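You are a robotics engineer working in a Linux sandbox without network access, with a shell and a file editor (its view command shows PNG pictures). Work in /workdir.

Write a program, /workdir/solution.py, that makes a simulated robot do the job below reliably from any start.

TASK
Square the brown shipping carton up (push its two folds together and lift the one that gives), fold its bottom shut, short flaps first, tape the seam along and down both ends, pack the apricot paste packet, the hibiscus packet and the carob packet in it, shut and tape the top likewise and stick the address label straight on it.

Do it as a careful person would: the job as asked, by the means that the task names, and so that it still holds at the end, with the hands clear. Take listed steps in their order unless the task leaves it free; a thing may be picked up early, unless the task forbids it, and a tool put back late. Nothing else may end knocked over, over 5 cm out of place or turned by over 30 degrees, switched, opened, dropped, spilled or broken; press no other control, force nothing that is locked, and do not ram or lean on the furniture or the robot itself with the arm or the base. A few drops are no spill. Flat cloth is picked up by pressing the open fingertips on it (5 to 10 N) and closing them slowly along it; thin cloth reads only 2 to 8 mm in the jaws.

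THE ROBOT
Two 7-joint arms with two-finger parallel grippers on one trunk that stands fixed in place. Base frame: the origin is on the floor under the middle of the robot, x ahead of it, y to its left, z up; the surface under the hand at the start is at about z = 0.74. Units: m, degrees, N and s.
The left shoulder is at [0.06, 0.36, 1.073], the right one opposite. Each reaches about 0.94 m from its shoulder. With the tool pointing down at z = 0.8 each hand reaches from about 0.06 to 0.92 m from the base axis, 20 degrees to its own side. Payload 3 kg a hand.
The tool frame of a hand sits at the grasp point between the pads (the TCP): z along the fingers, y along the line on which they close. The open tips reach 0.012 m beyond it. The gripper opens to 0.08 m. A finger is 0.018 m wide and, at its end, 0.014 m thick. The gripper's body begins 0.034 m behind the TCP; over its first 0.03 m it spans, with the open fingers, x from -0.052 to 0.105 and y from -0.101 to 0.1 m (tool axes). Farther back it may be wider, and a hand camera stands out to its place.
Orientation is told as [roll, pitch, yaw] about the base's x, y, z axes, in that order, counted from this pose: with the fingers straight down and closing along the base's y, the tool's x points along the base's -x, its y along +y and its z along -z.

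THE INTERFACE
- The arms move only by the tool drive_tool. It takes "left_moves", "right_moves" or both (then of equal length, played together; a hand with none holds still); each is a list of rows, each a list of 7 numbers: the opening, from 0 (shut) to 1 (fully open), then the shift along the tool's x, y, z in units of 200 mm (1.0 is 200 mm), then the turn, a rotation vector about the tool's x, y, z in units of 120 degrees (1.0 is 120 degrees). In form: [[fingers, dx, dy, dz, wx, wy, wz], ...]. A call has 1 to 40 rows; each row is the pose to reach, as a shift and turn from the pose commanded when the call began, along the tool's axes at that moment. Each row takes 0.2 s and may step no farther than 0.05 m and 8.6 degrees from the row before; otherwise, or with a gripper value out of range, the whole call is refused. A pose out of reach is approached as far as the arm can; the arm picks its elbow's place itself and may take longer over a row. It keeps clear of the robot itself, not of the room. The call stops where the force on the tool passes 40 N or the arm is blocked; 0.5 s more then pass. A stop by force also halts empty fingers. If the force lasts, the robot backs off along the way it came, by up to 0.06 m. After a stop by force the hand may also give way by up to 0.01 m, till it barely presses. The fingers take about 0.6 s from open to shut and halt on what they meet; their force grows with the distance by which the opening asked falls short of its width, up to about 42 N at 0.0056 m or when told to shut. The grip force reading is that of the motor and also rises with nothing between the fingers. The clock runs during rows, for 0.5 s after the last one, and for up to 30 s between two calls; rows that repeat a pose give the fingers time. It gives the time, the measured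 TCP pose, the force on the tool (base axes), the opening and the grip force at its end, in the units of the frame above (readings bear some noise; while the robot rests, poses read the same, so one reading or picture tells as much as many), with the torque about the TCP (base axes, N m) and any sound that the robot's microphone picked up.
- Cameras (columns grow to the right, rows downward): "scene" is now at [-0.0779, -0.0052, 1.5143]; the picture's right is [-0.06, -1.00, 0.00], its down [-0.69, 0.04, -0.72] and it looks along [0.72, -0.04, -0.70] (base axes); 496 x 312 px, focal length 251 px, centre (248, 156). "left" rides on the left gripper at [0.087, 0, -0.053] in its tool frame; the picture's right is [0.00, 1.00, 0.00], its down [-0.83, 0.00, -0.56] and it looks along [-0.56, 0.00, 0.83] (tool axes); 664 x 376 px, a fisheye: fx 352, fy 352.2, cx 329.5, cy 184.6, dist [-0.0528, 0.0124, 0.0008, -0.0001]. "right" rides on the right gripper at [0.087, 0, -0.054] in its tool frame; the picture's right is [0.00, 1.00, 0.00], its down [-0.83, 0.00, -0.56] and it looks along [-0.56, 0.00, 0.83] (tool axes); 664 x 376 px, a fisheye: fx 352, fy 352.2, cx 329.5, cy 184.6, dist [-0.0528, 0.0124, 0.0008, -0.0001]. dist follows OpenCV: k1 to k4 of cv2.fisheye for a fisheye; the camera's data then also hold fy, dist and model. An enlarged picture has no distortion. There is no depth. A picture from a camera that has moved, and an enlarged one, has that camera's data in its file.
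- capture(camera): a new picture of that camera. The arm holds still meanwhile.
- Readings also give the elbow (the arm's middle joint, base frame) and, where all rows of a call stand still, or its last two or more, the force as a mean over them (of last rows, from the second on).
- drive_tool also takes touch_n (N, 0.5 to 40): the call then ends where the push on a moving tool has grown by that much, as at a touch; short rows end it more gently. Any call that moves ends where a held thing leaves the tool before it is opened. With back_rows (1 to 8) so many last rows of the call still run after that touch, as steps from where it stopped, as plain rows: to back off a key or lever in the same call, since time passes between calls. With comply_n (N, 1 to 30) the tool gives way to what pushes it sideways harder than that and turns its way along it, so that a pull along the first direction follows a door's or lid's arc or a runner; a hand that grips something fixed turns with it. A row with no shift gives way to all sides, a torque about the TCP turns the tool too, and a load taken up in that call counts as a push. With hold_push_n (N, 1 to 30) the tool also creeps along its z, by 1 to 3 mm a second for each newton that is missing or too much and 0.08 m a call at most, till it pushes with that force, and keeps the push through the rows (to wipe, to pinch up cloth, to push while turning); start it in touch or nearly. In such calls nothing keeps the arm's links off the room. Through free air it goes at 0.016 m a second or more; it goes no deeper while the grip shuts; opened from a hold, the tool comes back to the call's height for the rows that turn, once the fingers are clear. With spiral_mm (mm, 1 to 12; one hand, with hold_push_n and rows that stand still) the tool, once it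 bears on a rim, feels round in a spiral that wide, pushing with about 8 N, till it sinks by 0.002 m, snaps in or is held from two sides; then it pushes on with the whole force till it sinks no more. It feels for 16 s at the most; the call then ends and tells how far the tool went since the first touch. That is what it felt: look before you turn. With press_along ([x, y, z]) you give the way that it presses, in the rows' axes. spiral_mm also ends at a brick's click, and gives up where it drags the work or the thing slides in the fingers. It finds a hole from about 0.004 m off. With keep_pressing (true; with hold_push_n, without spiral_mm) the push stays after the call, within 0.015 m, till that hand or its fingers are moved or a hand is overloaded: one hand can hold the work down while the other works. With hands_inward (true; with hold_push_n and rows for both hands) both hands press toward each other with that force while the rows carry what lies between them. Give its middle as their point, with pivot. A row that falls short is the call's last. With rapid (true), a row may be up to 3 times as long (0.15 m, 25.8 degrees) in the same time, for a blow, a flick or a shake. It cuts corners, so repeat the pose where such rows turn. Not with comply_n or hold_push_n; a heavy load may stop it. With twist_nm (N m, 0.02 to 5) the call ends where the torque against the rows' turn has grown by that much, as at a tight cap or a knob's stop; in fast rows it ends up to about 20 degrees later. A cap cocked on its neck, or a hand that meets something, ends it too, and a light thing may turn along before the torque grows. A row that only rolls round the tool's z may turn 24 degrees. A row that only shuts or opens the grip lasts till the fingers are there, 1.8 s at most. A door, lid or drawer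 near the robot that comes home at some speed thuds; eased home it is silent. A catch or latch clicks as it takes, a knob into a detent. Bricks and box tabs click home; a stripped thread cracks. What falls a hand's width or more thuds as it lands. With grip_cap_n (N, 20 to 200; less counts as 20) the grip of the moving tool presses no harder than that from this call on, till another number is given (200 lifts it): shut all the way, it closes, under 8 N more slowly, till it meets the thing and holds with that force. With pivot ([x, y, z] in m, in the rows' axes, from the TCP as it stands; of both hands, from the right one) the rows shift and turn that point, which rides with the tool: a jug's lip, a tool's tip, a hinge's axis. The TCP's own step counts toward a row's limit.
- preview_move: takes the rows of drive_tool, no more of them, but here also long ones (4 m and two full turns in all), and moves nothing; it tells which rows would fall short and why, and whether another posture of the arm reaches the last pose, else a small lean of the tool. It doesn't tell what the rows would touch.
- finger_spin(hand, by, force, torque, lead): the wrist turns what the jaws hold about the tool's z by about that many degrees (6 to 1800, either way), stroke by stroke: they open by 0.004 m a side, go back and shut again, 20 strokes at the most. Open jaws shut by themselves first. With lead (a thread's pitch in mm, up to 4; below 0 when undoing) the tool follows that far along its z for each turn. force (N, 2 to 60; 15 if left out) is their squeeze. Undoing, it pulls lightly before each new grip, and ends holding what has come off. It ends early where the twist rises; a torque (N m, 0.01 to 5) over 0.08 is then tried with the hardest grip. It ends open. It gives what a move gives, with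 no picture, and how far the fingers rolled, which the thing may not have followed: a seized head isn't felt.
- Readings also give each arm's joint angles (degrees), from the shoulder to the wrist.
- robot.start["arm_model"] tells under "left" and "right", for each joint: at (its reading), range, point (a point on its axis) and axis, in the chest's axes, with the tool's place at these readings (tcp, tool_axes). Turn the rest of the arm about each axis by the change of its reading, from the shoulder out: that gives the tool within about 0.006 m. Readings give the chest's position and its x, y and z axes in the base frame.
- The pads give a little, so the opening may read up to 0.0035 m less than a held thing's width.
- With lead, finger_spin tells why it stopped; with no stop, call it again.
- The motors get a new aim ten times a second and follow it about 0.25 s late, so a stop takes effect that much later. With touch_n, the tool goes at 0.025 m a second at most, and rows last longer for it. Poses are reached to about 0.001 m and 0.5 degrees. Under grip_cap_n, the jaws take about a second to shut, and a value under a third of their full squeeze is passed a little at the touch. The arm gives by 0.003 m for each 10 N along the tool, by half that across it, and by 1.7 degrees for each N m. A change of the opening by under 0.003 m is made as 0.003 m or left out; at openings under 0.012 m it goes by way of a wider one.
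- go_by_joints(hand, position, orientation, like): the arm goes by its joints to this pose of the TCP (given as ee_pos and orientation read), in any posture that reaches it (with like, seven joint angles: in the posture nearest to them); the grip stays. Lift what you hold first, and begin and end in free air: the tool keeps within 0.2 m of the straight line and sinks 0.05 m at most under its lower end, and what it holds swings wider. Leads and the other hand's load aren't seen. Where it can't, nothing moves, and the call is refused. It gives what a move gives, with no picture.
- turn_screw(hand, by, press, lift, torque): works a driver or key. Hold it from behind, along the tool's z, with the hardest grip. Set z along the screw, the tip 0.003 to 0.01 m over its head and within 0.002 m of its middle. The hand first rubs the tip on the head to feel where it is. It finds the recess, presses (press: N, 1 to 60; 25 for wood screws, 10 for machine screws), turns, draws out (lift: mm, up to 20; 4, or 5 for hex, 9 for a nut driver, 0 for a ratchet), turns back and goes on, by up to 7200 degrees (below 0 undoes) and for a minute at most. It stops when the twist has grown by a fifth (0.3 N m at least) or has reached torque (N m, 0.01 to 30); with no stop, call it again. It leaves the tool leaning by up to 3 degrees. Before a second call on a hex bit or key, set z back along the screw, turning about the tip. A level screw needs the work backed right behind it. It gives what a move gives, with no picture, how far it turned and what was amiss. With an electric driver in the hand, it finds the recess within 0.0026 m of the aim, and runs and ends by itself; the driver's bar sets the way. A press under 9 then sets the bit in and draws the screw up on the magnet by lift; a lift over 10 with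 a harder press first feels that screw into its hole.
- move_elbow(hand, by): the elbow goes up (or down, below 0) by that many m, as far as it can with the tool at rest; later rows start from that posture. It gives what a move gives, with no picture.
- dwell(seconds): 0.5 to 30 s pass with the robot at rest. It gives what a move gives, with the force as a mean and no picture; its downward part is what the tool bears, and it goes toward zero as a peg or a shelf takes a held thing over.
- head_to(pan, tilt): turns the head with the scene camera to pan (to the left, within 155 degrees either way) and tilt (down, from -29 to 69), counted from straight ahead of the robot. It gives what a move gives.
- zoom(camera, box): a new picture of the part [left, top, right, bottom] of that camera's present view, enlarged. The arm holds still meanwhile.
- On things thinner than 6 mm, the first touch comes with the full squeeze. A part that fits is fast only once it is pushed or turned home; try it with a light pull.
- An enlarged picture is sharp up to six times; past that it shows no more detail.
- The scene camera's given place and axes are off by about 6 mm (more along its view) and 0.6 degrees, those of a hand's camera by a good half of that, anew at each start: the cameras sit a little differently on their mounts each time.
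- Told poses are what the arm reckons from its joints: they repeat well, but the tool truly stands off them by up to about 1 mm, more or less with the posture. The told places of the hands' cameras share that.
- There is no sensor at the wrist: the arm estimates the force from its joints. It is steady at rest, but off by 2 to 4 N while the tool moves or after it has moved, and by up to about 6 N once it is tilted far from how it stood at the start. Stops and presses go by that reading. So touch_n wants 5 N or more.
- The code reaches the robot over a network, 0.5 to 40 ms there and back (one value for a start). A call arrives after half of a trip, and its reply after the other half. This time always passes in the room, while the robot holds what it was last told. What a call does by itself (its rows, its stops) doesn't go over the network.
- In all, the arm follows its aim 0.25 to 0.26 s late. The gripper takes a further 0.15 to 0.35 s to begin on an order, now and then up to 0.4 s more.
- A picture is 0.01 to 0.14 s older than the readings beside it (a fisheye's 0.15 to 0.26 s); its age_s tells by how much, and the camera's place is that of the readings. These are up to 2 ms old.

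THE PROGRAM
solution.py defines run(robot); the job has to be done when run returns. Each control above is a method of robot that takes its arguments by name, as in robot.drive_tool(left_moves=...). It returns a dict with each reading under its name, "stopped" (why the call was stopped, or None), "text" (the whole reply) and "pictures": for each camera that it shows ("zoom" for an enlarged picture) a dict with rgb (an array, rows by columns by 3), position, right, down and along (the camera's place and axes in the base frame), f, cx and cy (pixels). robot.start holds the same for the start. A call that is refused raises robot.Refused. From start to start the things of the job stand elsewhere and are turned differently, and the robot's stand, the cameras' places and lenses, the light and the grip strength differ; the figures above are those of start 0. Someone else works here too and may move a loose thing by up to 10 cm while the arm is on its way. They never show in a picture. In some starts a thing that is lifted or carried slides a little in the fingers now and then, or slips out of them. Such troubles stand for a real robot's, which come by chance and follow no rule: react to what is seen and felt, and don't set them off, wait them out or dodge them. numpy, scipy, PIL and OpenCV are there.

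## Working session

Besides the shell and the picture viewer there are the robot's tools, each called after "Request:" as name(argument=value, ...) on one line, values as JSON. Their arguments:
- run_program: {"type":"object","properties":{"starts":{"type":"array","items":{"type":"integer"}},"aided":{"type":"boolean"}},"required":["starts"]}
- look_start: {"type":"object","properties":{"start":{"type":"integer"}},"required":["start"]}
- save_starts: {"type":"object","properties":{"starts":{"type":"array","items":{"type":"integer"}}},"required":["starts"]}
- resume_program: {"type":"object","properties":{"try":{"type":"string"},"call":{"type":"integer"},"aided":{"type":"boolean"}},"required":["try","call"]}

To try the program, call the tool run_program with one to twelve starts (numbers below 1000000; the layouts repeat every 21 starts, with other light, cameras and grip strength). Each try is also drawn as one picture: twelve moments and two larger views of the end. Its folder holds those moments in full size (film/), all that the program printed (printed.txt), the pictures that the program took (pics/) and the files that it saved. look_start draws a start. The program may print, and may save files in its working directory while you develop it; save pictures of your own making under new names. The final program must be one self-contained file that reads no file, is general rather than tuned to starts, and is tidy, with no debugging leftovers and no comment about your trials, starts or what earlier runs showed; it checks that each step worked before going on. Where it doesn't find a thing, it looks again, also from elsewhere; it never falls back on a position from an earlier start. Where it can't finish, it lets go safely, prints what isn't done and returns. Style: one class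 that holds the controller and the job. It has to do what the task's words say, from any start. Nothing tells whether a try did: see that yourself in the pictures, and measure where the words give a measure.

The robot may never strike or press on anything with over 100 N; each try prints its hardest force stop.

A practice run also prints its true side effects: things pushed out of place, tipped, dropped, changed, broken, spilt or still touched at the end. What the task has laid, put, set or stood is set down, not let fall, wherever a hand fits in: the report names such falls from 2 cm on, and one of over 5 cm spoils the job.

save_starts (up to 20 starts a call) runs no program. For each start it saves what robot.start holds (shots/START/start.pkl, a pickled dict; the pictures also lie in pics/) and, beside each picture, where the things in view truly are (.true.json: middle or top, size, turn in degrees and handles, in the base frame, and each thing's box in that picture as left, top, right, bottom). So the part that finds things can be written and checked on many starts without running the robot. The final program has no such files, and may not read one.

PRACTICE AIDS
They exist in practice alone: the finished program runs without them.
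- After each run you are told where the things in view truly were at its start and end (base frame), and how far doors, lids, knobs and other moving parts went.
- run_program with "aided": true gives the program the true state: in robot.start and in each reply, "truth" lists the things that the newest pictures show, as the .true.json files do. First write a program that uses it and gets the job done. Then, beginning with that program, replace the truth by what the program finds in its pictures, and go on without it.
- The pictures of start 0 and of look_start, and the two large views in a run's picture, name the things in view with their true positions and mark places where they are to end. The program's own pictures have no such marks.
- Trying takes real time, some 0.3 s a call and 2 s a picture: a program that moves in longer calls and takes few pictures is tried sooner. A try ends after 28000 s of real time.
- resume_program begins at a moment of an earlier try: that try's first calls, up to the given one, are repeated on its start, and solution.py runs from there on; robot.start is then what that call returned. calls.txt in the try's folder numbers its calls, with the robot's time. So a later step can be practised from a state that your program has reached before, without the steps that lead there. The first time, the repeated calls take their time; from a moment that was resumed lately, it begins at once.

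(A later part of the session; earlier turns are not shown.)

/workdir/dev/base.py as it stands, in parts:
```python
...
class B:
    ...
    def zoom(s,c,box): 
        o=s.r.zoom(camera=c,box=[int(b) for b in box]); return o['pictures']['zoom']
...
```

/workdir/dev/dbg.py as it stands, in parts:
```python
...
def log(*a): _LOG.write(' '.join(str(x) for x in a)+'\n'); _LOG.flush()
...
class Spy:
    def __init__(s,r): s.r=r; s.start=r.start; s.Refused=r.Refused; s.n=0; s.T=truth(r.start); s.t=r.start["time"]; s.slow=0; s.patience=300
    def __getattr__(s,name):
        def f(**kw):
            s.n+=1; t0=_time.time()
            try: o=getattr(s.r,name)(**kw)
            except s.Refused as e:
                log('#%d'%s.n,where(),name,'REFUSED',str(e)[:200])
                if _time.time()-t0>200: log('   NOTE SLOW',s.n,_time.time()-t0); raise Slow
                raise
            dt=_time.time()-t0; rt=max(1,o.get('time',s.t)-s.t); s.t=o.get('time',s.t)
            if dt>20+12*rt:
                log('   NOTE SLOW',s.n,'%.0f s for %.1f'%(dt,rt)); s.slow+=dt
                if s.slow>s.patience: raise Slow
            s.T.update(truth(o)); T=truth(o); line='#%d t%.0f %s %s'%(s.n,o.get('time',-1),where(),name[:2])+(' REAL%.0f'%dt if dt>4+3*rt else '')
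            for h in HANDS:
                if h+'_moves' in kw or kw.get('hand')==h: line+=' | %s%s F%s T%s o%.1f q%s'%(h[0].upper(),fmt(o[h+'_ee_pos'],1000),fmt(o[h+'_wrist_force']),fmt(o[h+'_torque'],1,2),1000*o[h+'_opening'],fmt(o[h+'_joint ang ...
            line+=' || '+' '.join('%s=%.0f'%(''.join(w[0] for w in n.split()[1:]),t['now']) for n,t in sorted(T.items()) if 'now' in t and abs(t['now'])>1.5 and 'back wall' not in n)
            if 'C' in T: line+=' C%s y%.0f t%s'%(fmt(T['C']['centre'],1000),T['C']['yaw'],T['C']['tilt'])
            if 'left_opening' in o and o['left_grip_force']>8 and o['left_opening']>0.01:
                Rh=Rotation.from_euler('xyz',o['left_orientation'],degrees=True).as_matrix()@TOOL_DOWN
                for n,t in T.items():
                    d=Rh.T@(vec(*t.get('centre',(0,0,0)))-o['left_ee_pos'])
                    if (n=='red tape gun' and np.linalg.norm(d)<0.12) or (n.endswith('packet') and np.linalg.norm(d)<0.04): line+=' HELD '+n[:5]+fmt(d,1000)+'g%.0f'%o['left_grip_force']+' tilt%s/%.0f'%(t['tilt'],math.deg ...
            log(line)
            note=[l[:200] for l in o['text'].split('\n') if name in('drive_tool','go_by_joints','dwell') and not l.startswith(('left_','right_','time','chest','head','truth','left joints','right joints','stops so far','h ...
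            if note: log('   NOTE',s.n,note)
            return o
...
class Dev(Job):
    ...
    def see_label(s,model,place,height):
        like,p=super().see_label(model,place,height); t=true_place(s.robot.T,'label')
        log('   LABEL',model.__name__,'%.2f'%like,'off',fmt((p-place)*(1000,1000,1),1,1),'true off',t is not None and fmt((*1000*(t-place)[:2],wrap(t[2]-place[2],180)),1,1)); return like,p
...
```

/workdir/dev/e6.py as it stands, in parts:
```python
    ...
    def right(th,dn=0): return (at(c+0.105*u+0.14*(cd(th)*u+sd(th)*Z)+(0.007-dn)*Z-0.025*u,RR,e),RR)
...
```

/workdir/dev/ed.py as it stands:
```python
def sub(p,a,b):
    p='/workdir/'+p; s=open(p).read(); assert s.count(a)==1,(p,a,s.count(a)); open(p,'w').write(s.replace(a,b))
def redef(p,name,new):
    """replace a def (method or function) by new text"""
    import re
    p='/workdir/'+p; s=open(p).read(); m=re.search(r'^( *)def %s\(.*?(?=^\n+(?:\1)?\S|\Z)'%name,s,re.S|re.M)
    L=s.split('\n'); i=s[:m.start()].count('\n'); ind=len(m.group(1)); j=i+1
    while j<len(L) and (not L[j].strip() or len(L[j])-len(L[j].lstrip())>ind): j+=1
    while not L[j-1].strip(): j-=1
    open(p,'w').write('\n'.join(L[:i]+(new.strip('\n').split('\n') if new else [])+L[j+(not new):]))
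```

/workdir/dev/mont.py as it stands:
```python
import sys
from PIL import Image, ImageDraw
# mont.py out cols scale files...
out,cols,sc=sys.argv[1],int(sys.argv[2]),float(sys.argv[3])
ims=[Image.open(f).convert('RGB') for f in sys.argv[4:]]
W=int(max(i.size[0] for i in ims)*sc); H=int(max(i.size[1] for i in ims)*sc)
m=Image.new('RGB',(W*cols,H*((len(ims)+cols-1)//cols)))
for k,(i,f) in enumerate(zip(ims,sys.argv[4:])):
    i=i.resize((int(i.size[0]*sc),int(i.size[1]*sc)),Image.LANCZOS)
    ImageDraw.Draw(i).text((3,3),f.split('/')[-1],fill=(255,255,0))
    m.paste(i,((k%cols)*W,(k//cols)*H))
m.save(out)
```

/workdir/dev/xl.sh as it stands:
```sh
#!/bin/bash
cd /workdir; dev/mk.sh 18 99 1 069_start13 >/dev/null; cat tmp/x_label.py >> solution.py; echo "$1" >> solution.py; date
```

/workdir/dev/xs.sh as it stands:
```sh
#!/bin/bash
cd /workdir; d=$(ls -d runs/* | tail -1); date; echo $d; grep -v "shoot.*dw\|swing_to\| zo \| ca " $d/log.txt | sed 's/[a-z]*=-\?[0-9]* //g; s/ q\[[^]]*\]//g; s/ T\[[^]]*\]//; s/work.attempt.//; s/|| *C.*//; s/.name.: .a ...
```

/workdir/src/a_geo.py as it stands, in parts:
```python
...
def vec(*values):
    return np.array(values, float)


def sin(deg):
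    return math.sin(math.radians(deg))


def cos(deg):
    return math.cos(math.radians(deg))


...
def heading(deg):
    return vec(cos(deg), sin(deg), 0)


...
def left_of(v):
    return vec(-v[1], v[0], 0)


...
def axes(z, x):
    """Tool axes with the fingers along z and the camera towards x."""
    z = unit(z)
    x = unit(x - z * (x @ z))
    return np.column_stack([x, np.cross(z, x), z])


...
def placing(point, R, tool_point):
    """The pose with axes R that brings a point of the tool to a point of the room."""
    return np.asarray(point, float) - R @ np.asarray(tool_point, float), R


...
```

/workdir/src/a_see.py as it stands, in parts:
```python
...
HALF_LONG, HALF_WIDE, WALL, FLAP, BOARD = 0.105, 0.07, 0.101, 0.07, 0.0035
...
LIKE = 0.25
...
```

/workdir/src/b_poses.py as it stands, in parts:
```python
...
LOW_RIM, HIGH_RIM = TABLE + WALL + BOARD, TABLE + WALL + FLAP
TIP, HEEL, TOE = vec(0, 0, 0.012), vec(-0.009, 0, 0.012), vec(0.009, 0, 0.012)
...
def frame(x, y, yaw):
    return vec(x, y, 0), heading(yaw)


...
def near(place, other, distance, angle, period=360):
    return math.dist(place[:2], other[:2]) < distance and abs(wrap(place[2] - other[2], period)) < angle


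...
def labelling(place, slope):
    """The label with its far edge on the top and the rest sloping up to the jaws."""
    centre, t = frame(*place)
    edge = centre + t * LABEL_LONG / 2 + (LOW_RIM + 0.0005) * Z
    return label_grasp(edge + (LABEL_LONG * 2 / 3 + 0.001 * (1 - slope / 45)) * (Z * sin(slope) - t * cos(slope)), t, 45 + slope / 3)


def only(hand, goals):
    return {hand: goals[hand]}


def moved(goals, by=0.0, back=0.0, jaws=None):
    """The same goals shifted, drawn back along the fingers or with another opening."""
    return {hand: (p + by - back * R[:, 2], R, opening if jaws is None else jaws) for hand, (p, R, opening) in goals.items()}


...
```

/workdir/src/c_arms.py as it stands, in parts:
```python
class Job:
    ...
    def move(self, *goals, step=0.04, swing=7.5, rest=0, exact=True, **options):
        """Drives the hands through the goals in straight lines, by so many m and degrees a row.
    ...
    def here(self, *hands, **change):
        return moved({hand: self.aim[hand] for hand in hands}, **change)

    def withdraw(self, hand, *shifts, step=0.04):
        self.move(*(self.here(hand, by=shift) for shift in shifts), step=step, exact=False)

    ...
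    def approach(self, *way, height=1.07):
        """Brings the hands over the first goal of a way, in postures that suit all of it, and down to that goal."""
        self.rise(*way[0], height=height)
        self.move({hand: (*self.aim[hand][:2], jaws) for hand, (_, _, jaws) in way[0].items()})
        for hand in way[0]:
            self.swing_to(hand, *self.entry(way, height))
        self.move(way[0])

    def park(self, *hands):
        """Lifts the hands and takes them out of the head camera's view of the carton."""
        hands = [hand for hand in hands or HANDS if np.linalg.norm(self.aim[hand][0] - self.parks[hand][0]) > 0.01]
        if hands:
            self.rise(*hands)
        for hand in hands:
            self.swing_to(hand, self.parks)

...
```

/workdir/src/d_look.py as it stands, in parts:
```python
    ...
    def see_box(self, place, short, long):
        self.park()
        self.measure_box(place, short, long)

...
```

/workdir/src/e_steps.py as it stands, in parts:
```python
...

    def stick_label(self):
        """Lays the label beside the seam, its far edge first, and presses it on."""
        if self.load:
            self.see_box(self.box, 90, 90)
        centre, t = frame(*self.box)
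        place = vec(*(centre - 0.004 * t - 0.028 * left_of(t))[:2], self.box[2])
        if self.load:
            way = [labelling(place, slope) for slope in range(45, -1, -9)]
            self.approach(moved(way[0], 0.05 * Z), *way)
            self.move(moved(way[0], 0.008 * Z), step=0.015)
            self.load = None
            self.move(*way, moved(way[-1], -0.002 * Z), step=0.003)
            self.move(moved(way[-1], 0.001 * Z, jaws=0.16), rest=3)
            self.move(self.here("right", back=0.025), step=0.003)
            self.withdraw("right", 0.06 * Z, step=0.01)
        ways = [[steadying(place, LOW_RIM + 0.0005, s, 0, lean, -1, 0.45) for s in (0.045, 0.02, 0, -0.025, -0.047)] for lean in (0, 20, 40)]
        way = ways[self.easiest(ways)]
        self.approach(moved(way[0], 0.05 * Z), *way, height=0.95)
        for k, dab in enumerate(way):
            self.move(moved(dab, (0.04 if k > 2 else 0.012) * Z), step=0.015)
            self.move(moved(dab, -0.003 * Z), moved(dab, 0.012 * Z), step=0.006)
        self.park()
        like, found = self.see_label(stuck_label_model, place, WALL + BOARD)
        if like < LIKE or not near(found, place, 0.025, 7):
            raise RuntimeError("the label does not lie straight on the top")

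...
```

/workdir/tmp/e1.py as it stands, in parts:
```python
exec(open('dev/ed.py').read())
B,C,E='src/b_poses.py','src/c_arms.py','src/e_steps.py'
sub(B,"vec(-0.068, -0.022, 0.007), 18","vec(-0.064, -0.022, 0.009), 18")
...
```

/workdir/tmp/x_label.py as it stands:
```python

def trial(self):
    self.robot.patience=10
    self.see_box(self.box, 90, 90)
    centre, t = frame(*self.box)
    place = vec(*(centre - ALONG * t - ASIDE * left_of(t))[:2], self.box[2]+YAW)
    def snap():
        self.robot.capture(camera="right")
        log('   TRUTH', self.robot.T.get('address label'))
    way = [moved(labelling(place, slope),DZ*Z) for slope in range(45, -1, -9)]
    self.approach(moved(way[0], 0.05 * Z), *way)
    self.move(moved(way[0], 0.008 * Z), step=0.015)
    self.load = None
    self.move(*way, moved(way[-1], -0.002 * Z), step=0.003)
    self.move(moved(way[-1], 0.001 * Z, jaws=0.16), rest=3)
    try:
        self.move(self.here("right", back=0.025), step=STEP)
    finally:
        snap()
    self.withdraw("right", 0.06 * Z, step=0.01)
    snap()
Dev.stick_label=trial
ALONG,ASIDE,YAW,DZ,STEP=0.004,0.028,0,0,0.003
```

Request:
resume_program(try="069_start13", call=486, aided=true)

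```text
start 13: the program ran to its end; ended at 1003 s after 13 calls; force stops 0; side effects: none; picture: runs/074_start13/film.png
truly, at the start (base frame, m): brown shipping carton middle [0.745, -0.015, 0.742], turned -90.0 degrees; apricot paste packet middle [0.729, 0.381, 0.759], turned -22.0 degrees; brown shipping carton inside top [0.7, -0.015, 0.813], turned -90.0 degrees; hibiscus packet middle [0.697, 0.302, 0.764], turned -22.0 degrees; carob packet middle [0.665, 0.223, 0.762], turned -22.0 degrees; address label middle [0.689, -0.36, 0.815], turned -90.0 degrees; brown shipping carton back bottom flap middle [0.659, -0.155, 0.751], turned to 0.0 degrees (shut 90.0, open 0.0); label feeder middle [0.715, -0.36, 0.777], turned -90.0 degrees; packet tray middle [0.697, 0.302, 0.746], turned -112.0 degrees; brown shipping carton back wall middle [0.745, -0.155, 0.751], turned to 178.0 degrees (shut 90.0, open 0.0); brown shipping carton front bottom flap middle [0.659, -0.015, 0.742], turned to 0.0 degrees (shut 90.0, open 0.0); brown shipping carton left bottom flap middle [0.663, 0.02, 0.748], turned to 0.0 degrees (shut 90.0, open 0.0); brown shipping carton back top flap middle [0.831, -0.155, 0.751], turned to 0.0 degrees (shut 90.0, open 0.0); brown shipping carton left wall middle [0.745, 0.02, 0.748], turned to 2.0 degrees (shut 90.0, open 0.0)
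truly, at the end (base frame, m): brown shipping carton middle [0.714, -0.079, 0.792], turned -156.0 degrees; address label middle [0.693, -0.033, 0.845], turned -67.0 degrees; brown shipping carton right top flap middle [0.619, -0.042, 0.839], turned to 90.0 degrees (shut 90.0, open 0.0); brown shipping carton front top flap middle [0.7, -0.046, 0.843], turned to 90.3 degrees (shut 90.0, open 0.0); brown shipping carton back top flap middle [0.668, 0.019, 0.843], turned to 90.2 degrees (shut 90.0, open 0.0); brown shipping carton right wall middle [0.586, -0.057, 0.792], turned to 88.8 degrees (shut 90.0, open 0.0); brown shipping carton left top flap middle [0.75, 0.014, 0.839], turned to 90.0 degrees (shut 90.0, open 0.0); brown shipping carton back wall middle [0.654, 0.051, 0.792], turned to 91.2 degrees (shut 90.0, open 0.0); label feeder middle [0.715, -0.36, 0.777], turned -90.0 degrees; packet tray middle [0.697, 0.302, 0.746], turned -112.0 degrees
truly, parts that move: brown shipping carton back bottom flap turns from 90 (shut) to 0 (open) degrees: 0 at the start, 0 to 0 on the way, 0 at the end; brown shipping carton back wall turns from 90 (shut) to 0 (open) degrees: 178 at the start, 91.2 to 178 on the way, 91.2 at the end; brown shipping carton front bottom flap turns from 90 (shut) to 0 (open) degrees: 0 at the start, 0 to 0 on the way, 0 at the end; brown shipping carton left bottom flap turns from 90 (shut) to 0 (open) degrees: 0 at the start, 0 to 0 on the way, 0 at the end; brown shipping carton back top flap turns from 90 (shut) to 0 (open) degrees: 0 at the start, 0 to 90.3 on the way, 90.2 at the end; brown shipping carton left wall turns from 90 (shut) to 0 (open) degrees: 2 at the start, 2 to 2 on the way, 2 at the end; brown shipping carton front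 top flap turns from 90 (shut) to 0 (open) degrees: 90.3 at the start, 90.3 to 90.3 on the way, 90.3 at the end; brown shipping carton right top flap turns from 90 (shut) to 0 (open) degrees: 90 at the start, 90 to 90 on the way, 90 at the end
The carton is packed, taped and labelled.
```

```bash
cd /workdir; dev/xs.sh 5; dev/xl.sh "DZ=0.002;YAW=2"
```

```text
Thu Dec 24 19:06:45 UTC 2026
runs/074_start13
#496 t1001 trial dr REAL25 | R[638 -58 887] F[-1 -0 0] o12.3 
   TRUTH {'centre': [0.693, -0.033, 0.845], 'yaw': -67.0, 'tilt': 0, 'foot_top_z': [0.844, 0.845]}
#498 t1003 trial.withdraw dr | R[639 -58 946] F[-2 0 1] o12.3 
   TRUTH {'centre': [0.693, -0.033, 0.845], 'yaw': -67.0, 'tilt': 0, 'foot_top_z': [0.844, 0.845]}
DONE t=1003
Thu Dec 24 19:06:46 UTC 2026
```

Request:
resume_program(try="069_start13", call=486, aided=true)

```text
start 13: the program ran to its end; ended at 1004 s after 13 calls; force stops 0; side effects: none; picture: runs/075_start13/film.png
truly, at the start (base frame, m): brown shipping carton middle [0.745, -0.015, 0.742], turned -90.0 degrees; apricot paste packet middle [0.729, 0.381, 0.759], turned -22.0 degrees; brown shipping carton inside top [0.7, -0.015, 0.813], turned -90.0 degrees; hibiscus packet middle [0.697, 0.302, 0.764], turned -22.0 degrees; carob packet middle [0.665, 0.223, 0.762], turned -22.0 degrees; address label middle [0.689, -0.36, 0.815], turned -90.0 degrees; brown shipping carton back bottom flap middle [0.659, -0.155, 0.751], turned to 0.0 degrees (shut 90.0, open 0.0); label feeder middle [0.715, -0.36, 0.777], turned -90.0 degrees; packet tray middle [0.697, 0.302, 0.746], turned -112.0 degrees; brown shipping carton back wall middle [0.745, -0.155, 0.751], turned to 178.0 degrees (shut 90.0, open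 0.0); brown shipping carton front bottom flap middle [0.659, -0.015, 0.742], turned to 0.0 degrees (shut 90.0, open 0.0); brown shipping carton left bottom flap middle [0.663, 0.02, 0.748], turned to 0.0 degrees (shut 90.0, open 0.0); brown shipping carton back top flap middle [0.831, -0.155, 0.751], turned to 0.0 degrees (shut 90.0, open 0.0); brown shipping carton left wall middle [0.745, 0.02, 0.748], turned to 2.0 degrees (shut 90.0, open 0.0)
truly, at the end (base frame, m): brown shipping carton middle [0.719, -0.075, 0.792], turned -156.0 degrees; address label middle [0.695, -0.034, 0.845], turned -64.0 degrees; brown shipping carton right top flap middle [0.623, -0.039, 0.839], turned to 90.0 degrees (shut 90.0, open 0.0); brown shipping carton front top flap middle [0.704, -0.042, 0.843], turned to 90.3 degrees (shut 90.0, open 0.0); brown shipping carton back top flap middle [0.671, 0.022, 0.843], turned to 90.2 degrees (shut 90.0, open 0.0); brown shipping carton right wall middle [0.59, -0.054, 0.792], turned to 88.8 degrees (shut 90.0, open 0.0); brown shipping carton left top flap middle [0.753, 0.019, 0.839], turned to 90.0 degrees (shut 90.0, open 0.0); brown shipping carton back wall middle [0.657, 0.055, 0.792], turned to 91.2 degrees (shut 90.0, open 0.0); label feeder middle [0.715, -0.36, 0.777], turned -90.0 degrees; packet tray middle [0.697, 0.302, 0.746], turned -112.0 degrees
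truly, parts that move: brown shipping carton back bottom flap turns from 90 (shut) to 0 (open) degrees: 0 at the start, 0 to 0 on the way, 0 at the end; brown shipping carton back wall turns from 90 (shut) to 0 (open) degrees: 178 at the start, 91.2 to 178 on the way, 91.2 at the end; brown shipping carton front bottom flap turns from 90 (shut) to 0 (open) degrees: 0 at the start, 0 to 0 on the way, 0 at the end; brown shipping carton left bottom flap turns from 90 (shut) to 0 (open) degrees: 0 at the start, 0 to 0 on the way, 0 at the end; brown shipping carton back top flap turns from 90 (shut) to 0 (open) degrees: 0 at the start, 0 to 90.3 on the way, 90.2 at the end; brown shipping carton left wall turns from 90 (shut) to 0 (open) degrees: 2 at the start, 2 to 2 on the way, 2 at the end; brown shipping carton front top flap turns from 90 (shut) to 0 (open) degrees: 90.3 at the start, 90.3 to 90.3 on the way, 90.3 at the end; brown shipping carton right top flap turns from 90 (shut) to 0 (open) degrees: 90 at the start, 90 to 90 on the way, 90 at the end
The carton is packed, taped and labelled.
```

```bash
cd /workdir; dev/xs.sh 5
```

```text
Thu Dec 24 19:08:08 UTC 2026
runs/075_start13
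#496 t1002 trial dr | R[639 -63 889] F[-1 0 0] o12.3 
   TRUTH {'centre': [0.695, -0.034, 0.845], 'yaw': -64.0, 'tilt': 0, 'foot_top_z': [0.845, 0.845]}
#498 t1004 trial.withdraw dr | R[639 -63 949] F[-2 -1 1] o12.3 
   TRUTH {'centre': [0.695, -0.034, 0.845], 'yaw': -64.0, 'tilt': 0, 'foot_top_z': [0.845, 0.845]}
DONE t=1004
```

```bash
cd /workdir; sed -i "s/if dt>4+3\*rt else ''/if dt>s.tell+3*rt else ''/; s/s.patience=300/s.patience=300; s.tell=4/" dev/dbg.py; cat > tmp/x_label.py <<'E'

def trial(self):
    self.robot.patience=10; self.robot.tell=-99
    self.see_box(self.box, 90, 90)
    centre, t = frame(*self.box)
    place = vec(*(centre - ALONG * t - ASIDE * left_of(t))[:2], self.box[2]+YAW)
    centre, t = frame(*place)
    def snap():
        self.robot.capture(camera="right")
        log('   TRUTH', self.robot.T.get('address label'))
    def wipe(s,lean,h,jaws):
        return {"right": (*placing(centre + s*t + (LOW_RIM+h)*Z, axes(t * sin(lean) - Z * cos(lean), left_of(t)), TIP), jaws)}
    way = [moved(labelling(place, slope),DZ*Z) for slope in range(45, -1, -9)]
    self.approach(moved(way[0], 0.05 * Z), *way, wipe(-0.07,10,0.004,0.16))
    self.move(moved(way[0], 0.008 * Z), step=0.015)
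    self.load = None
    self.move(*way, moved(way[-1], -0.002 * Z), step=0.003)
    snap()
    self.move(moved(way[-1], 0.001 * Z, jaws=0.16), rest=3)
    try:
        self.move(wipe(-0.032,15,0.006,0.16), step=STEP, swing=5)
        snap()
        self.move(wipe(-0.045,15,0.006,0.16), step=STEP)
        snap()
        self.move(wipe(-0.07,15,0.006,0.16), step=STEP)
    finally:
        snap()
    self.withdraw("right", 0.06 * Z, step=0.01)
    snap()
Dev.stick_label=trial
ALONG,ASIDE,YAW,DZ,STEP=0.004,0.028,0,0,0.003
E
dev/xl.sh "ASIDE=0.031"
```

```text
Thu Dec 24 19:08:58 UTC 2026
```

Request:
resume_program(try="069_start13", call=486, aided=true)

```text
start 13: the program ran to its end; ended at 1005 s after 17 calls; force stops 0; side effects: parcel label is still touched; picture: runs/076_start13/film.png
truly, at the start (base frame, m): brown shipping carton middle [0.745, -0.015, 0.742], turned -90.0 degrees; apricot paste packet middle [0.729, 0.381, 0.759], turned -22.0 degrees; brown shipping carton inside top [0.7, -0.015, 0.813], turned -90.0 degrees; hibiscus packet middle [0.697, 0.302, 0.764], turned -22.0 degrees; carob packet middle [0.665, 0.223, 0.762], turned -22.0 degrees; address label middle [0.689, -0.36, 0.815], turned -90.0 degrees; brown shipping carton back bottom flap middle [0.659, -0.155, 0.751], turned to 0.0 degrees (shut 90.0, open 0.0); label feeder middle [0.715, -0.36, 0.777], turned -90.0 degrees; packet tray middle [0.697, 0.302, 0.746], turned -112.0 degrees; brown shipping carton back wall middle [0.745, -0.155, 0.751], turned to 178.0 degrees (shut 90.0, open 0.0); brown shipping carton front bottom flap middle [0.659, -0.015, 0.742], turned to 0.0 degrees (shut 90.0, open 0.0); brown shipping carton left bottom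 flap middle [0.663, 0.02, 0.748], turned to 0.0 degrees (shut 90.0, open 0.0); brown shipping carton back top flap middle [0.831, -0.155, 0.751], turned to 0.0 degrees (shut 90.0, open 0.0); brown shipping carton left wall middle [0.745, 0.02, 0.748], turned to 2.0 degrees (shut 90.0, open 0.0)
truly, at the end (base frame, m): brown shipping carton middle [0.676, -0.098, 0.792], turned -160.0 degrees; address label middle [0.666, -0.054, 0.868], turned -71.0 degrees; brown shipping carton front top flap middle [0.664, -0.065, 0.843], turned to 90.3 degrees (shut 90.0, open 0.0); brown shipping carton right top flap middle [0.583, -0.054, 0.839], turned to 90.0 degrees (shut 90.0, open 0.0); brown shipping carton back top flap middle [0.637, 0.003, 0.843], turned to 90.2 degrees (shut 90.0, open 0.0); brown shipping carton left top flap middle [0.718, -0.008, 0.839], turned to 90.0 degrees (shut 90.0, open 0.0); brown shipping carton right wall middle [0.55, -0.067, 0.792], turned to 88.8 degrees (shut 90.0, open 0.0); brown shipping carton back wall middle [0.625, 0.036, 0.792], turned to 91.2 degrees (shut 90.0, open 0.0); label feeder middle [0.715, -0.36, 0.777], turned -90.0 degrees; packet tray middle [0.697, 0.302, 0.746], turned -112.0 degrees
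truly, parts that move: brown shipping carton back bottom flap turns from 90 (shut) to 0 (open) degrees: 0 at the start, 0 to 0 on the way, 0 at the end; brown shipping carton back wall turns from 90 (shut) to 0 (open) degrees: 178 at the start, 91.2 to 178 on the way, 91.2 at the end; brown shipping carton front bottom flap turns from 90 (shut) to 0 (open) degrees: 0 at the start, 0 to 0 on the way, 0 at the end; brown shipping carton left bottom flap turns from 90 (shut) to 0 (open) degrees: 0 at the start, 0 to 0 on the way, 0 at the end; brown shipping carton back top flap turns from 90 (shut) to 0 (open) degrees: 0 at the start, 0 to 90.3 on the way, 90.2 at the end; brown shipping carton left wall turns from 90 (shut) to 0 (open) degrees: 2 at the start, 2 to 2 on the way, 2 at the end; brown shipping carton right top flap turns from 90 (shut) to 0 (open) degrees: 90 at the start, 90 to 90 on the way, 90 at the end; brown shipping carton front top flap turns from 90 (shut) to 0 (open) degrees: 90.3 at the start, 90.3 to 90.3 on the way, 90.3 at the end
GAVE UP 18 stick the label on stopped in row 3 (right hand): the held thing left the tool; the commanded pose is now the measured one
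```

```bash
cd /workdir; dev/xs.sh 14; cd $(ls -d runs/* | tail -1)/pics; python3 ../../../dev/mont.py /workdir/tmp/m.png 3 0.7 $(ls *right.png | tail -5)
```

```text
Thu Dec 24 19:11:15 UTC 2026
runs/076_start13
#492 t990 trial.approach dr REAL2 | R[673 -50 966] F[-2 -0 0] o0.4 
#493 t992 trial dr REAL2 | R[673 -49 923] F[-2 -0 1] o0.4 
#494 t997 trial dr REAL13 | R[657 -56 870] F[-3 -2 9] o0.4 
   TRUTH {'centre': [0.703, -0.034, 0.858], 'yaw': -67.0, 'tilt': 1, 'foot_top_z': [0.845, 0.871]}
#496 t998 trial dr REAL2 | R[657 -56 869] F[-1 -1 0] o12.3 
#497 t1000 trial dr REAL11 | R[664 -53 863] F[-0 -0 1] o12.7 
   TRUTH {'centre': [0.702, -0.035, 0.857], 'yaw': -67.0, 'tilt': 0, 'foot_top_z': [0.845, 0.87]}
#499 t1002 trial dr REAL3 | R[652 -58 862] F[1 0 2] o13.3 
   TRUTH {'centre': [0.691, -0.04, 0.857], 'yaw': -68.0, 'tilt': 0, 'foot_top_z': [0.845, 0.869]}
#501 t1004 trial dr REAL5 | R[630 -68 863] F[-1 -0 3] o13.4 
   TRUTH {'centre': [0.669, -0.052, 0.857], 'yaw': -70.0, 'tilt': 0, 'foot_top_z': [0.845, 0.87]}
#503 t1005 trial.withdraw dr REAL2 | R[629 -68 885] F[-1 -1 -1] o12.3 
   NOTE 503 ['stopped in row 3 (right hand): the held thing left the tool; the commanded pose is now the measured one']
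FAILED 18 RuntimeError('stopped in row 3 (right hand): the held thing left the tool; the commanded pose is now the measured one') | move:657 < withdraw:671 < trial:1623 < f:1581
```

View /workdir/tmp/m.png

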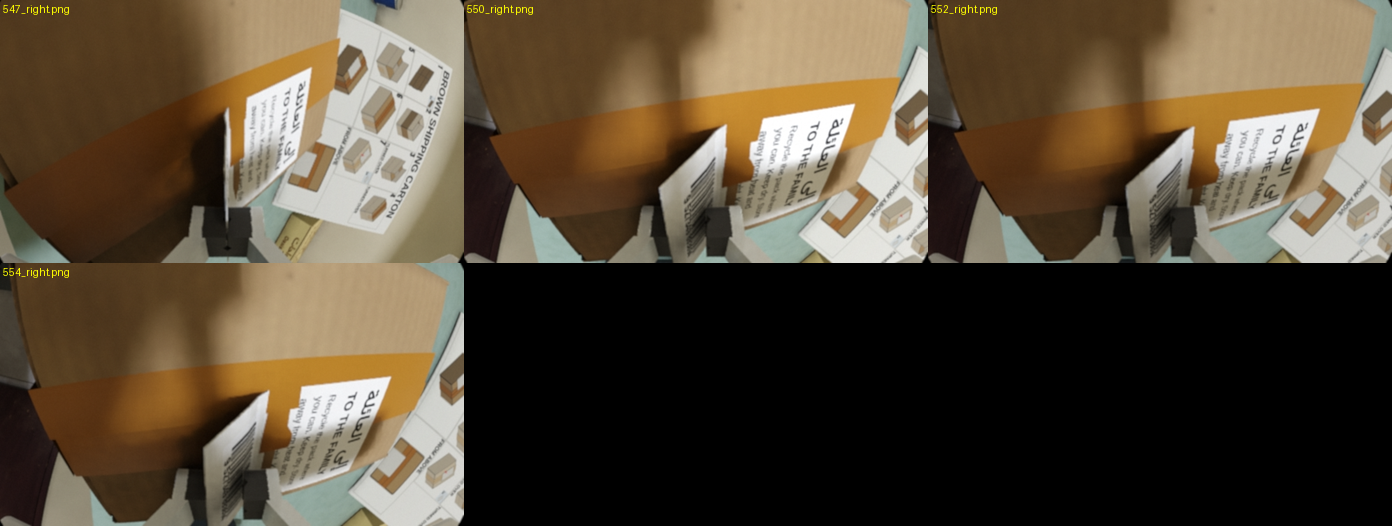

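```bash
cd /workdir/runs; python3 - <<'E'
import cv2,glob,numpy as np
ims=[]
for r in ('072_start13','073_start13','074_start13','075_start13'):
    f=sorted(glob.glob(r+'/pics/*right.png'))[0]; im=cv2.imread(f)[40:376,200:520]; ims.append(cv2.resize(im,None,fx=1.25,fy=1.25))
a=np.hstack(ims)
b=[]
for r in ('067_start1','067_start2','067_start3','067_start4'):
    f=sorted(glob.glob(r+'/pics/*zoom.png'))[-1]; im=cv2.imread(f); h,w=im.shape[:2]; b.append(cv2.resize(im[h//6:h*5//6,w//5:w*4//5],(400,300)))
cv2.imwrite('/workdir/tmp/m.png',np.vstack([a,np.hstack(b)]))
E
```

```text
(no output)
```

View /workdir/tmp/m.png

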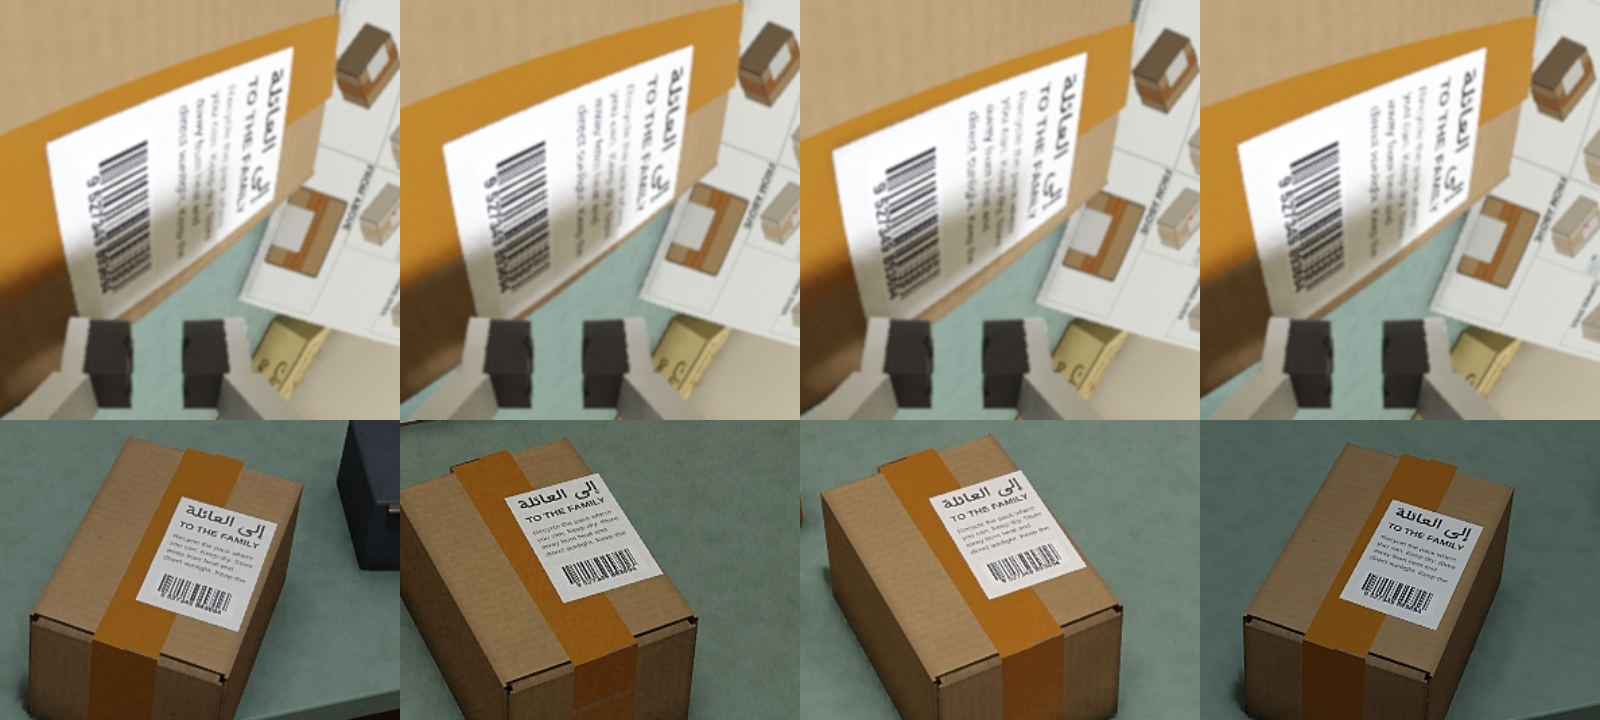

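```bash
cd /workdir; cat > tmp/x_label.py <<'E'

def trial(self):
    self.robot.patience=10; self.robot.tell=-99
    self.see_box(self.box, 90, 90)
    centre, t = frame(*self.box)
    place = vec(*(centre - ALONG * t - ASIDE * left_of(t))[:2], self.box[2]+YAW)
    centre, t = frame(*place)
    def snap():
        self.robot.capture(camera="right")
        log('   TRUTH', self.robot.T.get('address label'), self.robot.T['C']['centre'])
    def dab(s,lean,h,jaws=0.16):
        R=axes(t * sin(lean) - Z * cos(lean), left_of(t))
        return {"right": (*placing(centre + s*t + (LOW_RIM+h)*Z, R, TIP + Y*np.sign(-R[2,1])*(0.04*jaws+0.014)), jaws)}
    way = [moved(labelling(place, slope),DZ*Z) for slope in range(45, -1, -9)]
    self.approach(moved(way[0], 0.05 * Z), *way, dab(0.038,30,0))
    self.move(moved(way[0], 0.008 * Z), step=0.015)
    self.load = None
    self.move(*way, step=0.003)
    self.move(moved(way[-1], UP * Z, jaws=0.16), rest=3)
    snap()
    try:
        self.move(self.here("right", by=0.012*(Z*sin(ANG)-t*cos(ANG))), step=STEP)
        snap()
        self.move(self.here("right", by=0.02*(Z*sin(ANG)-t*cos(ANG))), step=STEP)
    finally:
        snap()
    self.move(dab(-0.045,30,0.02),step=0.012)
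    for s in (-0.038,0,0.038):
        self.move(dab(s,30,0.008),dab(s,30,-0.003),dab(s,30,0.008),step=0.012)
    self.withdraw("right", 0.06 * Z)
    snap()
Dev.stick_label=trial
ALONG,ASIDE,YAW,DZ,STEP,UP,ANG=0.004,0.028,0,0,0.003,0.002,15
E
dev/xl.sh "ASIDE=0.031"
```

```text
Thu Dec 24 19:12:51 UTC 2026
```

Request:
resume_program(try="069_start13", call=486, aided=true)

```text
start 13: the program ran to its end; ended at 1009 s after 20 calls; force stops 0; side effects: none; picture: runs/077_start13/film.png
truly, at the start (base frame, m): brown shipping carton middle [0.745, -0.015, 0.742], turned -90.0 degrees; apricot paste packet middle [0.729, 0.381, 0.759], turned -22.0 degrees; brown shipping carton inside top [0.7, -0.015, 0.813], turned -90.0 degrees; hibiscus packet middle [0.697, 0.302, 0.764], turned -22.0 degrees; carob packet middle [0.665, 0.223, 0.762], turned -22.0 degrees; address label middle [0.689, -0.36, 0.815], turned -90.0 degrees; brown shipping carton back bottom flap middle [0.659, -0.155, 0.751], turned to 0.0 degrees (shut 90.0, open 0.0); label feeder middle [0.715, -0.36, 0.777], turned -90.0 degrees; packet tray middle [0.697, 0.302, 0.746], turned -112.0 degrees; brown shipping carton back wall middle [0.745, -0.155, 0.751], turned to 178.0 degrees (shut 90.0, open 0.0); brown shipping carton front bottom flap middle [0.659, -0.015, 0.742], turned to 0.0 degrees (shut 90.0, open 0.0); brown shipping carton left bottom flap middle [0.663, 0.02, 0.748], turned to 0.0 degrees (shut 90.0, open 0.0); brown shipping carton back top flap middle [0.831, -0.155, 0.751], turned to 0.0 degrees (shut 90.0, open 0.0); brown shipping carton left wall middle [0.745, 0.02, 0.748], turned to 2.0 degrees (shut 90.0, open 0.0)
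truly, at the end (base frame, m): brown shipping carton middle [0.718, -0.075, 0.792], turned -155.0 degrees; address label middle [0.698, -0.036, 0.845], turned -67.0 degrees; brown shipping carton front top flap middle [0.703, -0.042, 0.843], turned to 90.3 degrees (shut 90.0, open 0.0); brown shipping carton left top flap middle [0.752, 0.019, 0.839], turned to 90.0 degrees (shut 90.0, open 0.0); brown shipping carton back top flap middle [0.67, 0.022, 0.843], turned to 90.2 degrees (shut 90.0, open 0.0); brown shipping carton right top flap middle [0.622, -0.039, 0.839], turned to 90.0 degrees (shut 90.0, open 0.0); brown shipping carton left wall middle [0.784, 0.035, 0.792], turned to 88.8 degrees (shut 90.0, open 0.0); brown shipping carton back wall middle [0.655, 0.055, 0.792], turned to 91.2 degrees (shut 90.0, open 0.0); brown shipping carton right wall middle [0.59, -0.055, 0.792], turned to 88.8 degrees (shut 90.0, open 0.0); label feeder middle [0.715, -0.36, 0.777], turned -90.0 degrees; packet tray middle [0.697, 0.302, 0.746], turned -112.0 degrees; parcel leaflet middle [1.115, -0.04, 0.873], turned -90.0 degrees; red tape gun middle [0.894, 0.341, 0.769], turned -89.0 degrees
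truly, parts that move: brown shipping carton back bottom flap turns from 90 (shut) to 0 (open) degrees: 0 at the start, 0 to 0 on the way, 0 at the end; brown shipping carton back wall turns from 90 (shut) to 0 (open) degrees: 178 at the start, 91.2 to 178 on the way, 91.2 at the end; brown shipping carton front bottom flap turns from 90 (shut) to 0 (open) degrees: 0 at the start, 0 to 0 on the way, 0 at the end; brown shipping carton left bottom flap turns from 90 (shut) to 0 (open) degrees: 0 at the start, 0 to 0 on the way, 0 at the end; brown shipping carton back top flap turns from 90 (shut) to 0 (open) degrees: 0 at the start, 0 to 90.3 on the way, 90.2 at the end; brown shipping carton left wall turns from 90 (shut) to 0 (open) degrees: 2 at the start, 2 to 88.8 on the way, 88.8 at the end; brown shipping carton right top flap turns from 90 (shut) to 0 (open) degrees: 90 at the start, 90 to 90 on the way, 90 at the end; brown shipping carton front top flap turns from 90 (shut) to 0 (open) degrees: 90.3 at the start, 90.3 to 90.3 on the way, 90.3 at the end
The carton is packed, taped and labelled.
```

```bash
cd /workdir; dev/xs.sh 15; cd $(ls -d runs/* | tail -1)/pics; python3 ../../../dev/mont.py /workdir/tmp/m.png 4 0.6 $(ls *right.png | tail -4)
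```

```text
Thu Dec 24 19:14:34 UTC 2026
runs/077_start13
#493 t992 trial dr REAL2 | R[674 -49 923] F[-2 0 1] o0.4 
#494 t997 trial dr REAL13 | R[657 -56 870] F[-3 -2 5] o0.4 
#495 t998 trial dr REAL3 | R[657 -56 870] F[-1 -1 1] o12.3 
   TRUTH {'centre': [0.701, -0.035, 0.856], 'yaw': -67.0, 'tilt': 0, 'foot_top_z': [0.845, 0.867]} [0.718, -0.075, 0.792]
#497 t1000 trial dr REAL3 | R[647 -61 874] F[-1 -0 -0] o12.3 
   TRUTH {'centre': [0.7, -0.035, 0.854], 'yaw': -67.0, 'tilt': 0, 'foot_top_z': [0.845, 0.863]} [0.718, -0.075, 0.792]
#499 t1002 trial dr REAL2 | R[628 -69 878] F[-1 0 0] o12.3 
   TRUTH {'centre': [0.698, -0.036, 0.845], 'yaw': -67.0, 'tilt': 0, 'foot_top_z': [0.845, 0.846]} [0.718, -0.075, 0.792]
#501 t1003 trial dr REAL1 | R[666 -52 885] F[-1 -1 1] o12.3 
#502 t1005 trial dr REAL1 | R[672 -49 873] F[-1 -1 -1] o12.3 
#503 t1006 trial dr REAL2 | R[707 -35 873] F[-2 -0 -0] o12.3 
#504 t1008 trial dr REAL2 | R[742 -20 874] F[-0 -1 -0] o12.3 
#505 t1009 trial.withdraw dr REAL1 | R[742 -20 934] F[-1 -1 0] o12.3 
   TRUTH {'centre': [0.698, -0.036, 0.845], 'yaw': -67.0, 'tilt': 0, 'foot_top_z': [0.845, 0.846]} [0.718, -0.075, 0.792]
DONE t=1009
```

View /workdir/tmp/m.png

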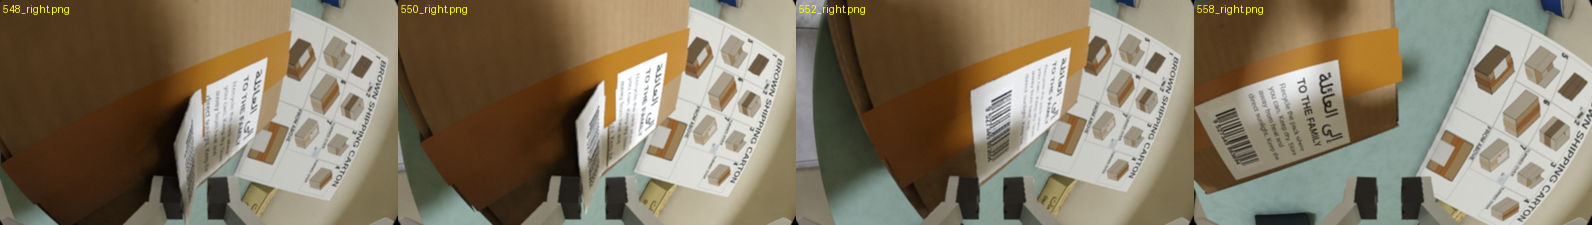

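```bash
cd /workdir; cat > tmp/e2.py <<'E'
exec(open('dev/ed.py').read())
B,C,E='src/b_poses.py','src/c_arms.py','src/e_steps.py'
sub(B,"def only(hand, goals):",'''def dabbing(place, s, up):
    """The hand that laid the label, with its lower fingertip s along it and so far above it."""
    centre, t = frame(*place)
    R = axes(t * sin(30) - Z * cos(30), left_of(t))
    return {"right": (*placing(centre + s * t + (LOW_RIM + up) * Z, R, TIP - 0.02 * Y * np.sign(R[2, 1])), 0.16)}


def only(hand, goals):''')
redef(E,'stick_label','''    def stick_label(self):
        """Lays the label beside the seam, its far edge first, slides the jaws off its near end and presses it on."""
        if self.load:
            self.see_box(self.box, 90, 90)
        centre, t = frame(*self.box)
        place = vec(*(centre - 0.004 * t - 0.022 * left_of(t))[:2], self.box[2])
        way, dab = [labelling(place, slope) for slope in range(45, -1, -9)], functools.partial(dabbing, place)
        if self.load:
            self.approach(moved(way[0], 0.05 * Z), *way, dab(0.038, 0))
            self.move(moved(way[0], 0.008 * Z), step=0.015)
            self.load = None
            self.move(*way, step=0.003)
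            self.move(moved(way[-1], 0.002 * Z, jaws=0.16), rest=3)
            self.withdraw("right", 0.008 * Z - 0.031 * t, step=0.004)
            self.move(dab(-0.045, 0.02), step=0.012)
        else:
            self.approach(dab(-0.038, 0.04), dab(0.038, 0))
        for s in (-0.038, 0, 0.038):
            self.move(dab(s, 0.008), dab(s, -0.003), dab(s, -0.003), dab(s, 0.008), step=0.012)
        self.park()
        like, found = self.see_label(stuck_label_model, place, WALL + BOARD)
        if like < LIKE or not near(found, place, 0.025, 7):
            raise RuntimeError("the label does not lie straight on the top")
''')
E
python3 tmp/e2.py; cat > tmp/x_label.py <<'E'

_l=labelling; _s=Dev.stick_label
def labelling(place,slope): return moved(_l(place+vec(*(DY*left_of(heading(place[2])))[:2],YAW),slope),DZ*Z)
def trial(self):
    self.robot.patience=10; self.robot.tell=1; _s(self)
Dev.stick_label=trial
DY,YAW,DZ=0,0,0
E
dev/xl.sh "DY=0"
```

```text
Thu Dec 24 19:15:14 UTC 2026
```

Request:
resume_program(try="069_start13", call=486, aided=true)

```text
start 13: the program ran to its end; ended at 1000 s after 10 calls; force stops 0; side effects: none; picture: runs/078_start13/film.png
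truly, at the start (base frame, m): brown shipping carton middle [0.745, -0.015, 0.742], turned -90.0 degrees; apricot paste packet middle [0.729, 0.381, 0.759], turned -22.0 degrees; brown shipping carton inside top [0.7, -0.015, 0.813], turned -90.0 degrees; hibiscus packet middle [0.697, 0.302, 0.764], turned -22.0 degrees; carob packet middle [0.665, 0.223, 0.762], turned -22.0 degrees; address label middle [0.689, -0.36, 0.815], turned -90.0 degrees; brown shipping carton back bottom flap middle [0.659, -0.155, 0.751], turned to 0.0 degrees (shut 90.0, open 0.0); label feeder middle [0.715, -0.36, 0.777], turned -90.0 degrees; packet tray middle [0.697, 0.302, 0.746], turned -112.0 degrees; brown shipping carton back wall middle [0.745, -0.155, 0.751], turned to 178.0 degrees (shut 90.0, open 0.0); brown shipping carton front bottom flap middle [0.659, -0.015, 0.742], turned to 0.0 degrees (shut 90.0, open 0.0); brown shipping carton left bottom flap middle [0.663, 0.02, 0.748], turned to 0.0 degrees (shut 90.0, open 0.0); brown shipping carton back top flap middle [0.831, -0.155, 0.751], turned to 0.0 degrees (shut 90.0, open 0.0); brown shipping carton left wall middle [0.745, 0.02, 0.748], turned to 2.0 degrees (shut 90.0, open 0.0)
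truly, at the end (base frame, m): brown shipping carton middle [0.719, -0.077, 0.792], turned -155.0 degrees; address label middle [0.695, -0.028, 0.845], turned -67.0 degrees; brown shipping carton right top flap middle [0.622, -0.041, 0.839], turned to 90.0 degrees (shut 90.0, open 0.0); brown shipping carton front top flap middle [0.704, -0.044, 0.843], turned to 90.3 degrees (shut 90.0, open 0.0); brown shipping carton right wall middle [0.59, -0.056, 0.792], turned to 88.8 degrees (shut 90.0, open 0.0); brown shipping carton back top flap middle [0.671, 0.02, 0.843], turned to 90.2 degrees (shut 90.0, open 0.0); brown shipping carton right bottom flap middle [0.622, -0.041, 0.745], turned to 89.7 degrees (shut 90.0, open 0.0); brown shipping carton back wall middle [0.656, 0.053, 0.792], turned to 91.2 degrees (shut 90.0, open 0.0); brown shipping carton left top flap middle [0.752, 0.017, 0.839], turned to 90.0 degrees (shut 90.0, open 0.0); label feeder middle [0.715, -0.36, 0.777], turned -90.0 degrees; packet tray middle [0.697, 0.302, 0.746], turned -112.0 degrees
truly, parts that move: brown shipping carton back bottom flap turns from 90 (shut) to 0 (open) degrees: 0 at the start, 0 to 0 on the way, 0 at the end; brown shipping carton back wall turns from 90 (shut) to 0 (open) degrees: 178 at the start, 91.2 to 178 on the way, 91.2 at the end; brown shipping carton front bottom flap turns from 90 (shut) to 0 (open) degrees: 0 at the start, 0 to 0 on the way, 0 at the end; brown shipping carton left bottom flap turns from 90 (shut) to 0 (open) degrees: 0 at the start, 0 to 0 on the way, 0 at the end; brown shipping carton back top flap turns from 90 (shut) to 0 (open) degrees: 0 at the start, 0 to 90.3 on the way, 90.2 at the end; brown shipping carton left wall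 turns from 90 (shut) to 0 (open) degrees: 2 at the start, 2 to 2 on the way, 2 at the end; brown shipping carton right top flap turns from 90 (shut) to 0 (open) degrees: 90 at the start, 90 to 90 on the way, 90 at the end; brown shipping carton front top flap turns from 90 (shut) to 0 (open) degrees: 90.3 at the start, 90.3 to 90.3 on the way, 90.3 at the end
```

```bash
cd /workdir; dev/xs.sh 11; dev/xl.sh "DY=-0.008;DZ=-0.001"
```

```text
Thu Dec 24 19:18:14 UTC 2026
runs/078_start13
STEP 18 stick the label on at call 486 t=982
   SEE model 0.79 [688 -9] [22 101 96] err [-0.4 1.7 -2.5]
#488 t983 trial.stick_label.approach dr | R[465 -468 1123] F[-0 -0 1] o0.4 
#492 t990 trial.stick_label.approach dr | R[670 -42 966] F[-2 -1 -0] o0.4 
#493 t991 trial.stick_label dr | R[671 -41 923] F[-3 -0 1] o0.4 
#494 t996 trial.stick_label dr | R[654 -47 870] F[-1 -1 3] o0.4 
#495 t997 trial.stick_label dr | R[654 -47 870] F[-0 -0 -0] o12.3 
   NOTE SLOW 496 93 s for 2.3
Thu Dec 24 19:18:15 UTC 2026
```

Request:
resume_program(try="069_start13", call=486, aided=true)

```text
start 13: the program ran to its end; ended at 1014 s after 18 calls; force stops 0; side effects: none; picture: runs/079_start13/film.png
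truly, at the start (base frame, m): brown shipping carton middle [0.745, -0.015, 0.742], turned -90.0 degrees; apricot paste packet middle [0.729, 0.381, 0.759], turned -22.0 degrees; brown shipping carton inside top [0.7, -0.015, 0.813], turned -90.0 degrees; hibiscus packet middle [0.697, 0.302, 0.764], turned -22.0 degrees; carob packet middle [0.665, 0.223, 0.762], turned -22.0 degrees; address label middle [0.689, -0.36, 0.815], turned -90.0 degrees; brown shipping carton back bottom flap middle [0.659, -0.155, 0.751], turned to 0.0 degrees (shut 90.0, open 0.0); label feeder middle [0.715, -0.36, 0.777], turned -90.0 degrees; packet tray middle [0.697, 0.302, 0.746], turned -112.0 degrees; brown shipping carton back wall middle [0.745, -0.155, 0.751], turned to 178.0 degrees (shut 90.0, open 0.0); brown shipping carton front bottom flap middle [0.659, -0.015, 0.742], turned to 0.0 degrees (shut 90.0, open 0.0); brown shipping carton left bottom flap middle [0.663, 0.02, 0.748], turned to 0.0 degrees (shut 90.0, open 0.0); brown shipping carton back top flap middle [0.831, -0.155, 0.751], turned to 0.0 degrees (shut 90.0, open 0.0); brown shipping carton left wall middle [0.745, 0.02, 0.748], turned to 2.0 degrees (shut 90.0, open 0.0)
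truly, at the end (base frame, m): brown shipping carton middle [0.72, -0.077, 0.792], turned -156.0 degrees; address label middle [0.698, -0.036, 0.845], turned -67.0 degrees; label feeder middle [0.715, -0.36, 0.777], turned -90.0 degrees
truly, parts that move: brown shipping carton back bottom flap turns from 90 (shut) to 0 (open) degrees: 0 at the start, 0 to 0 on the way, 0 at the end; brown shipping carton back wall turns from 90 (shut) to 0 (open) degrees: 178 at the start, 91.2 to 178 on the way, 91.2 at the end; brown shipping carton front bottom flap turns from 90 (shut) to 0 (open) degrees: 0 at the start, 0 to 0 on the way, 0 at the end; brown shipping carton left bottom flap turns from 90 (shut) to 0 (open) degrees: 0 at the start, 0 to 0 on the way, 0 at the end; brown shipping carton back top flap turns from 90 (shut) to 0 (open) degrees: 0 at the start, 0 to 90.3 on the way, 90.2 at the end; brown shipping carton left wall turns from 90 (shut) to 0 (open) degrees: 2 at the start, 2 to 2 on the way, 2 at the end; brown shipping carton right top flap turns from 90 (shut) to 0 (open) degrees: 90 at the start, 90 to 90 on the way, 90 at the end; brown shipping carton front top flap turns from 90 (shut) to 0 (open) degrees: 90.3 at the start, 90.3 to 90.3 on the way, 90.3 at the end
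The carton is packed, taped and labelled.
```

```bash
cd /workdir; dev/xs.sh 11 | grep "REAL\|SLOW\|LABEL\|FAIL\|UTC"; dev/xl.sh "DY=0.004;DZ=0.0015;YAW=1"
```

```text
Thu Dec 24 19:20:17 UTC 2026
#496 t1001 trial.stick_label.withdraw dr REAL27 | R[627 -69 877] F[-2 -0 -0] o12.3 
   LABEL stuck_label_model 0.52 off [4.1 -4.4 -0.4] true off [5.3 -4.1 0.2]
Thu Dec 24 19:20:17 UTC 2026
```

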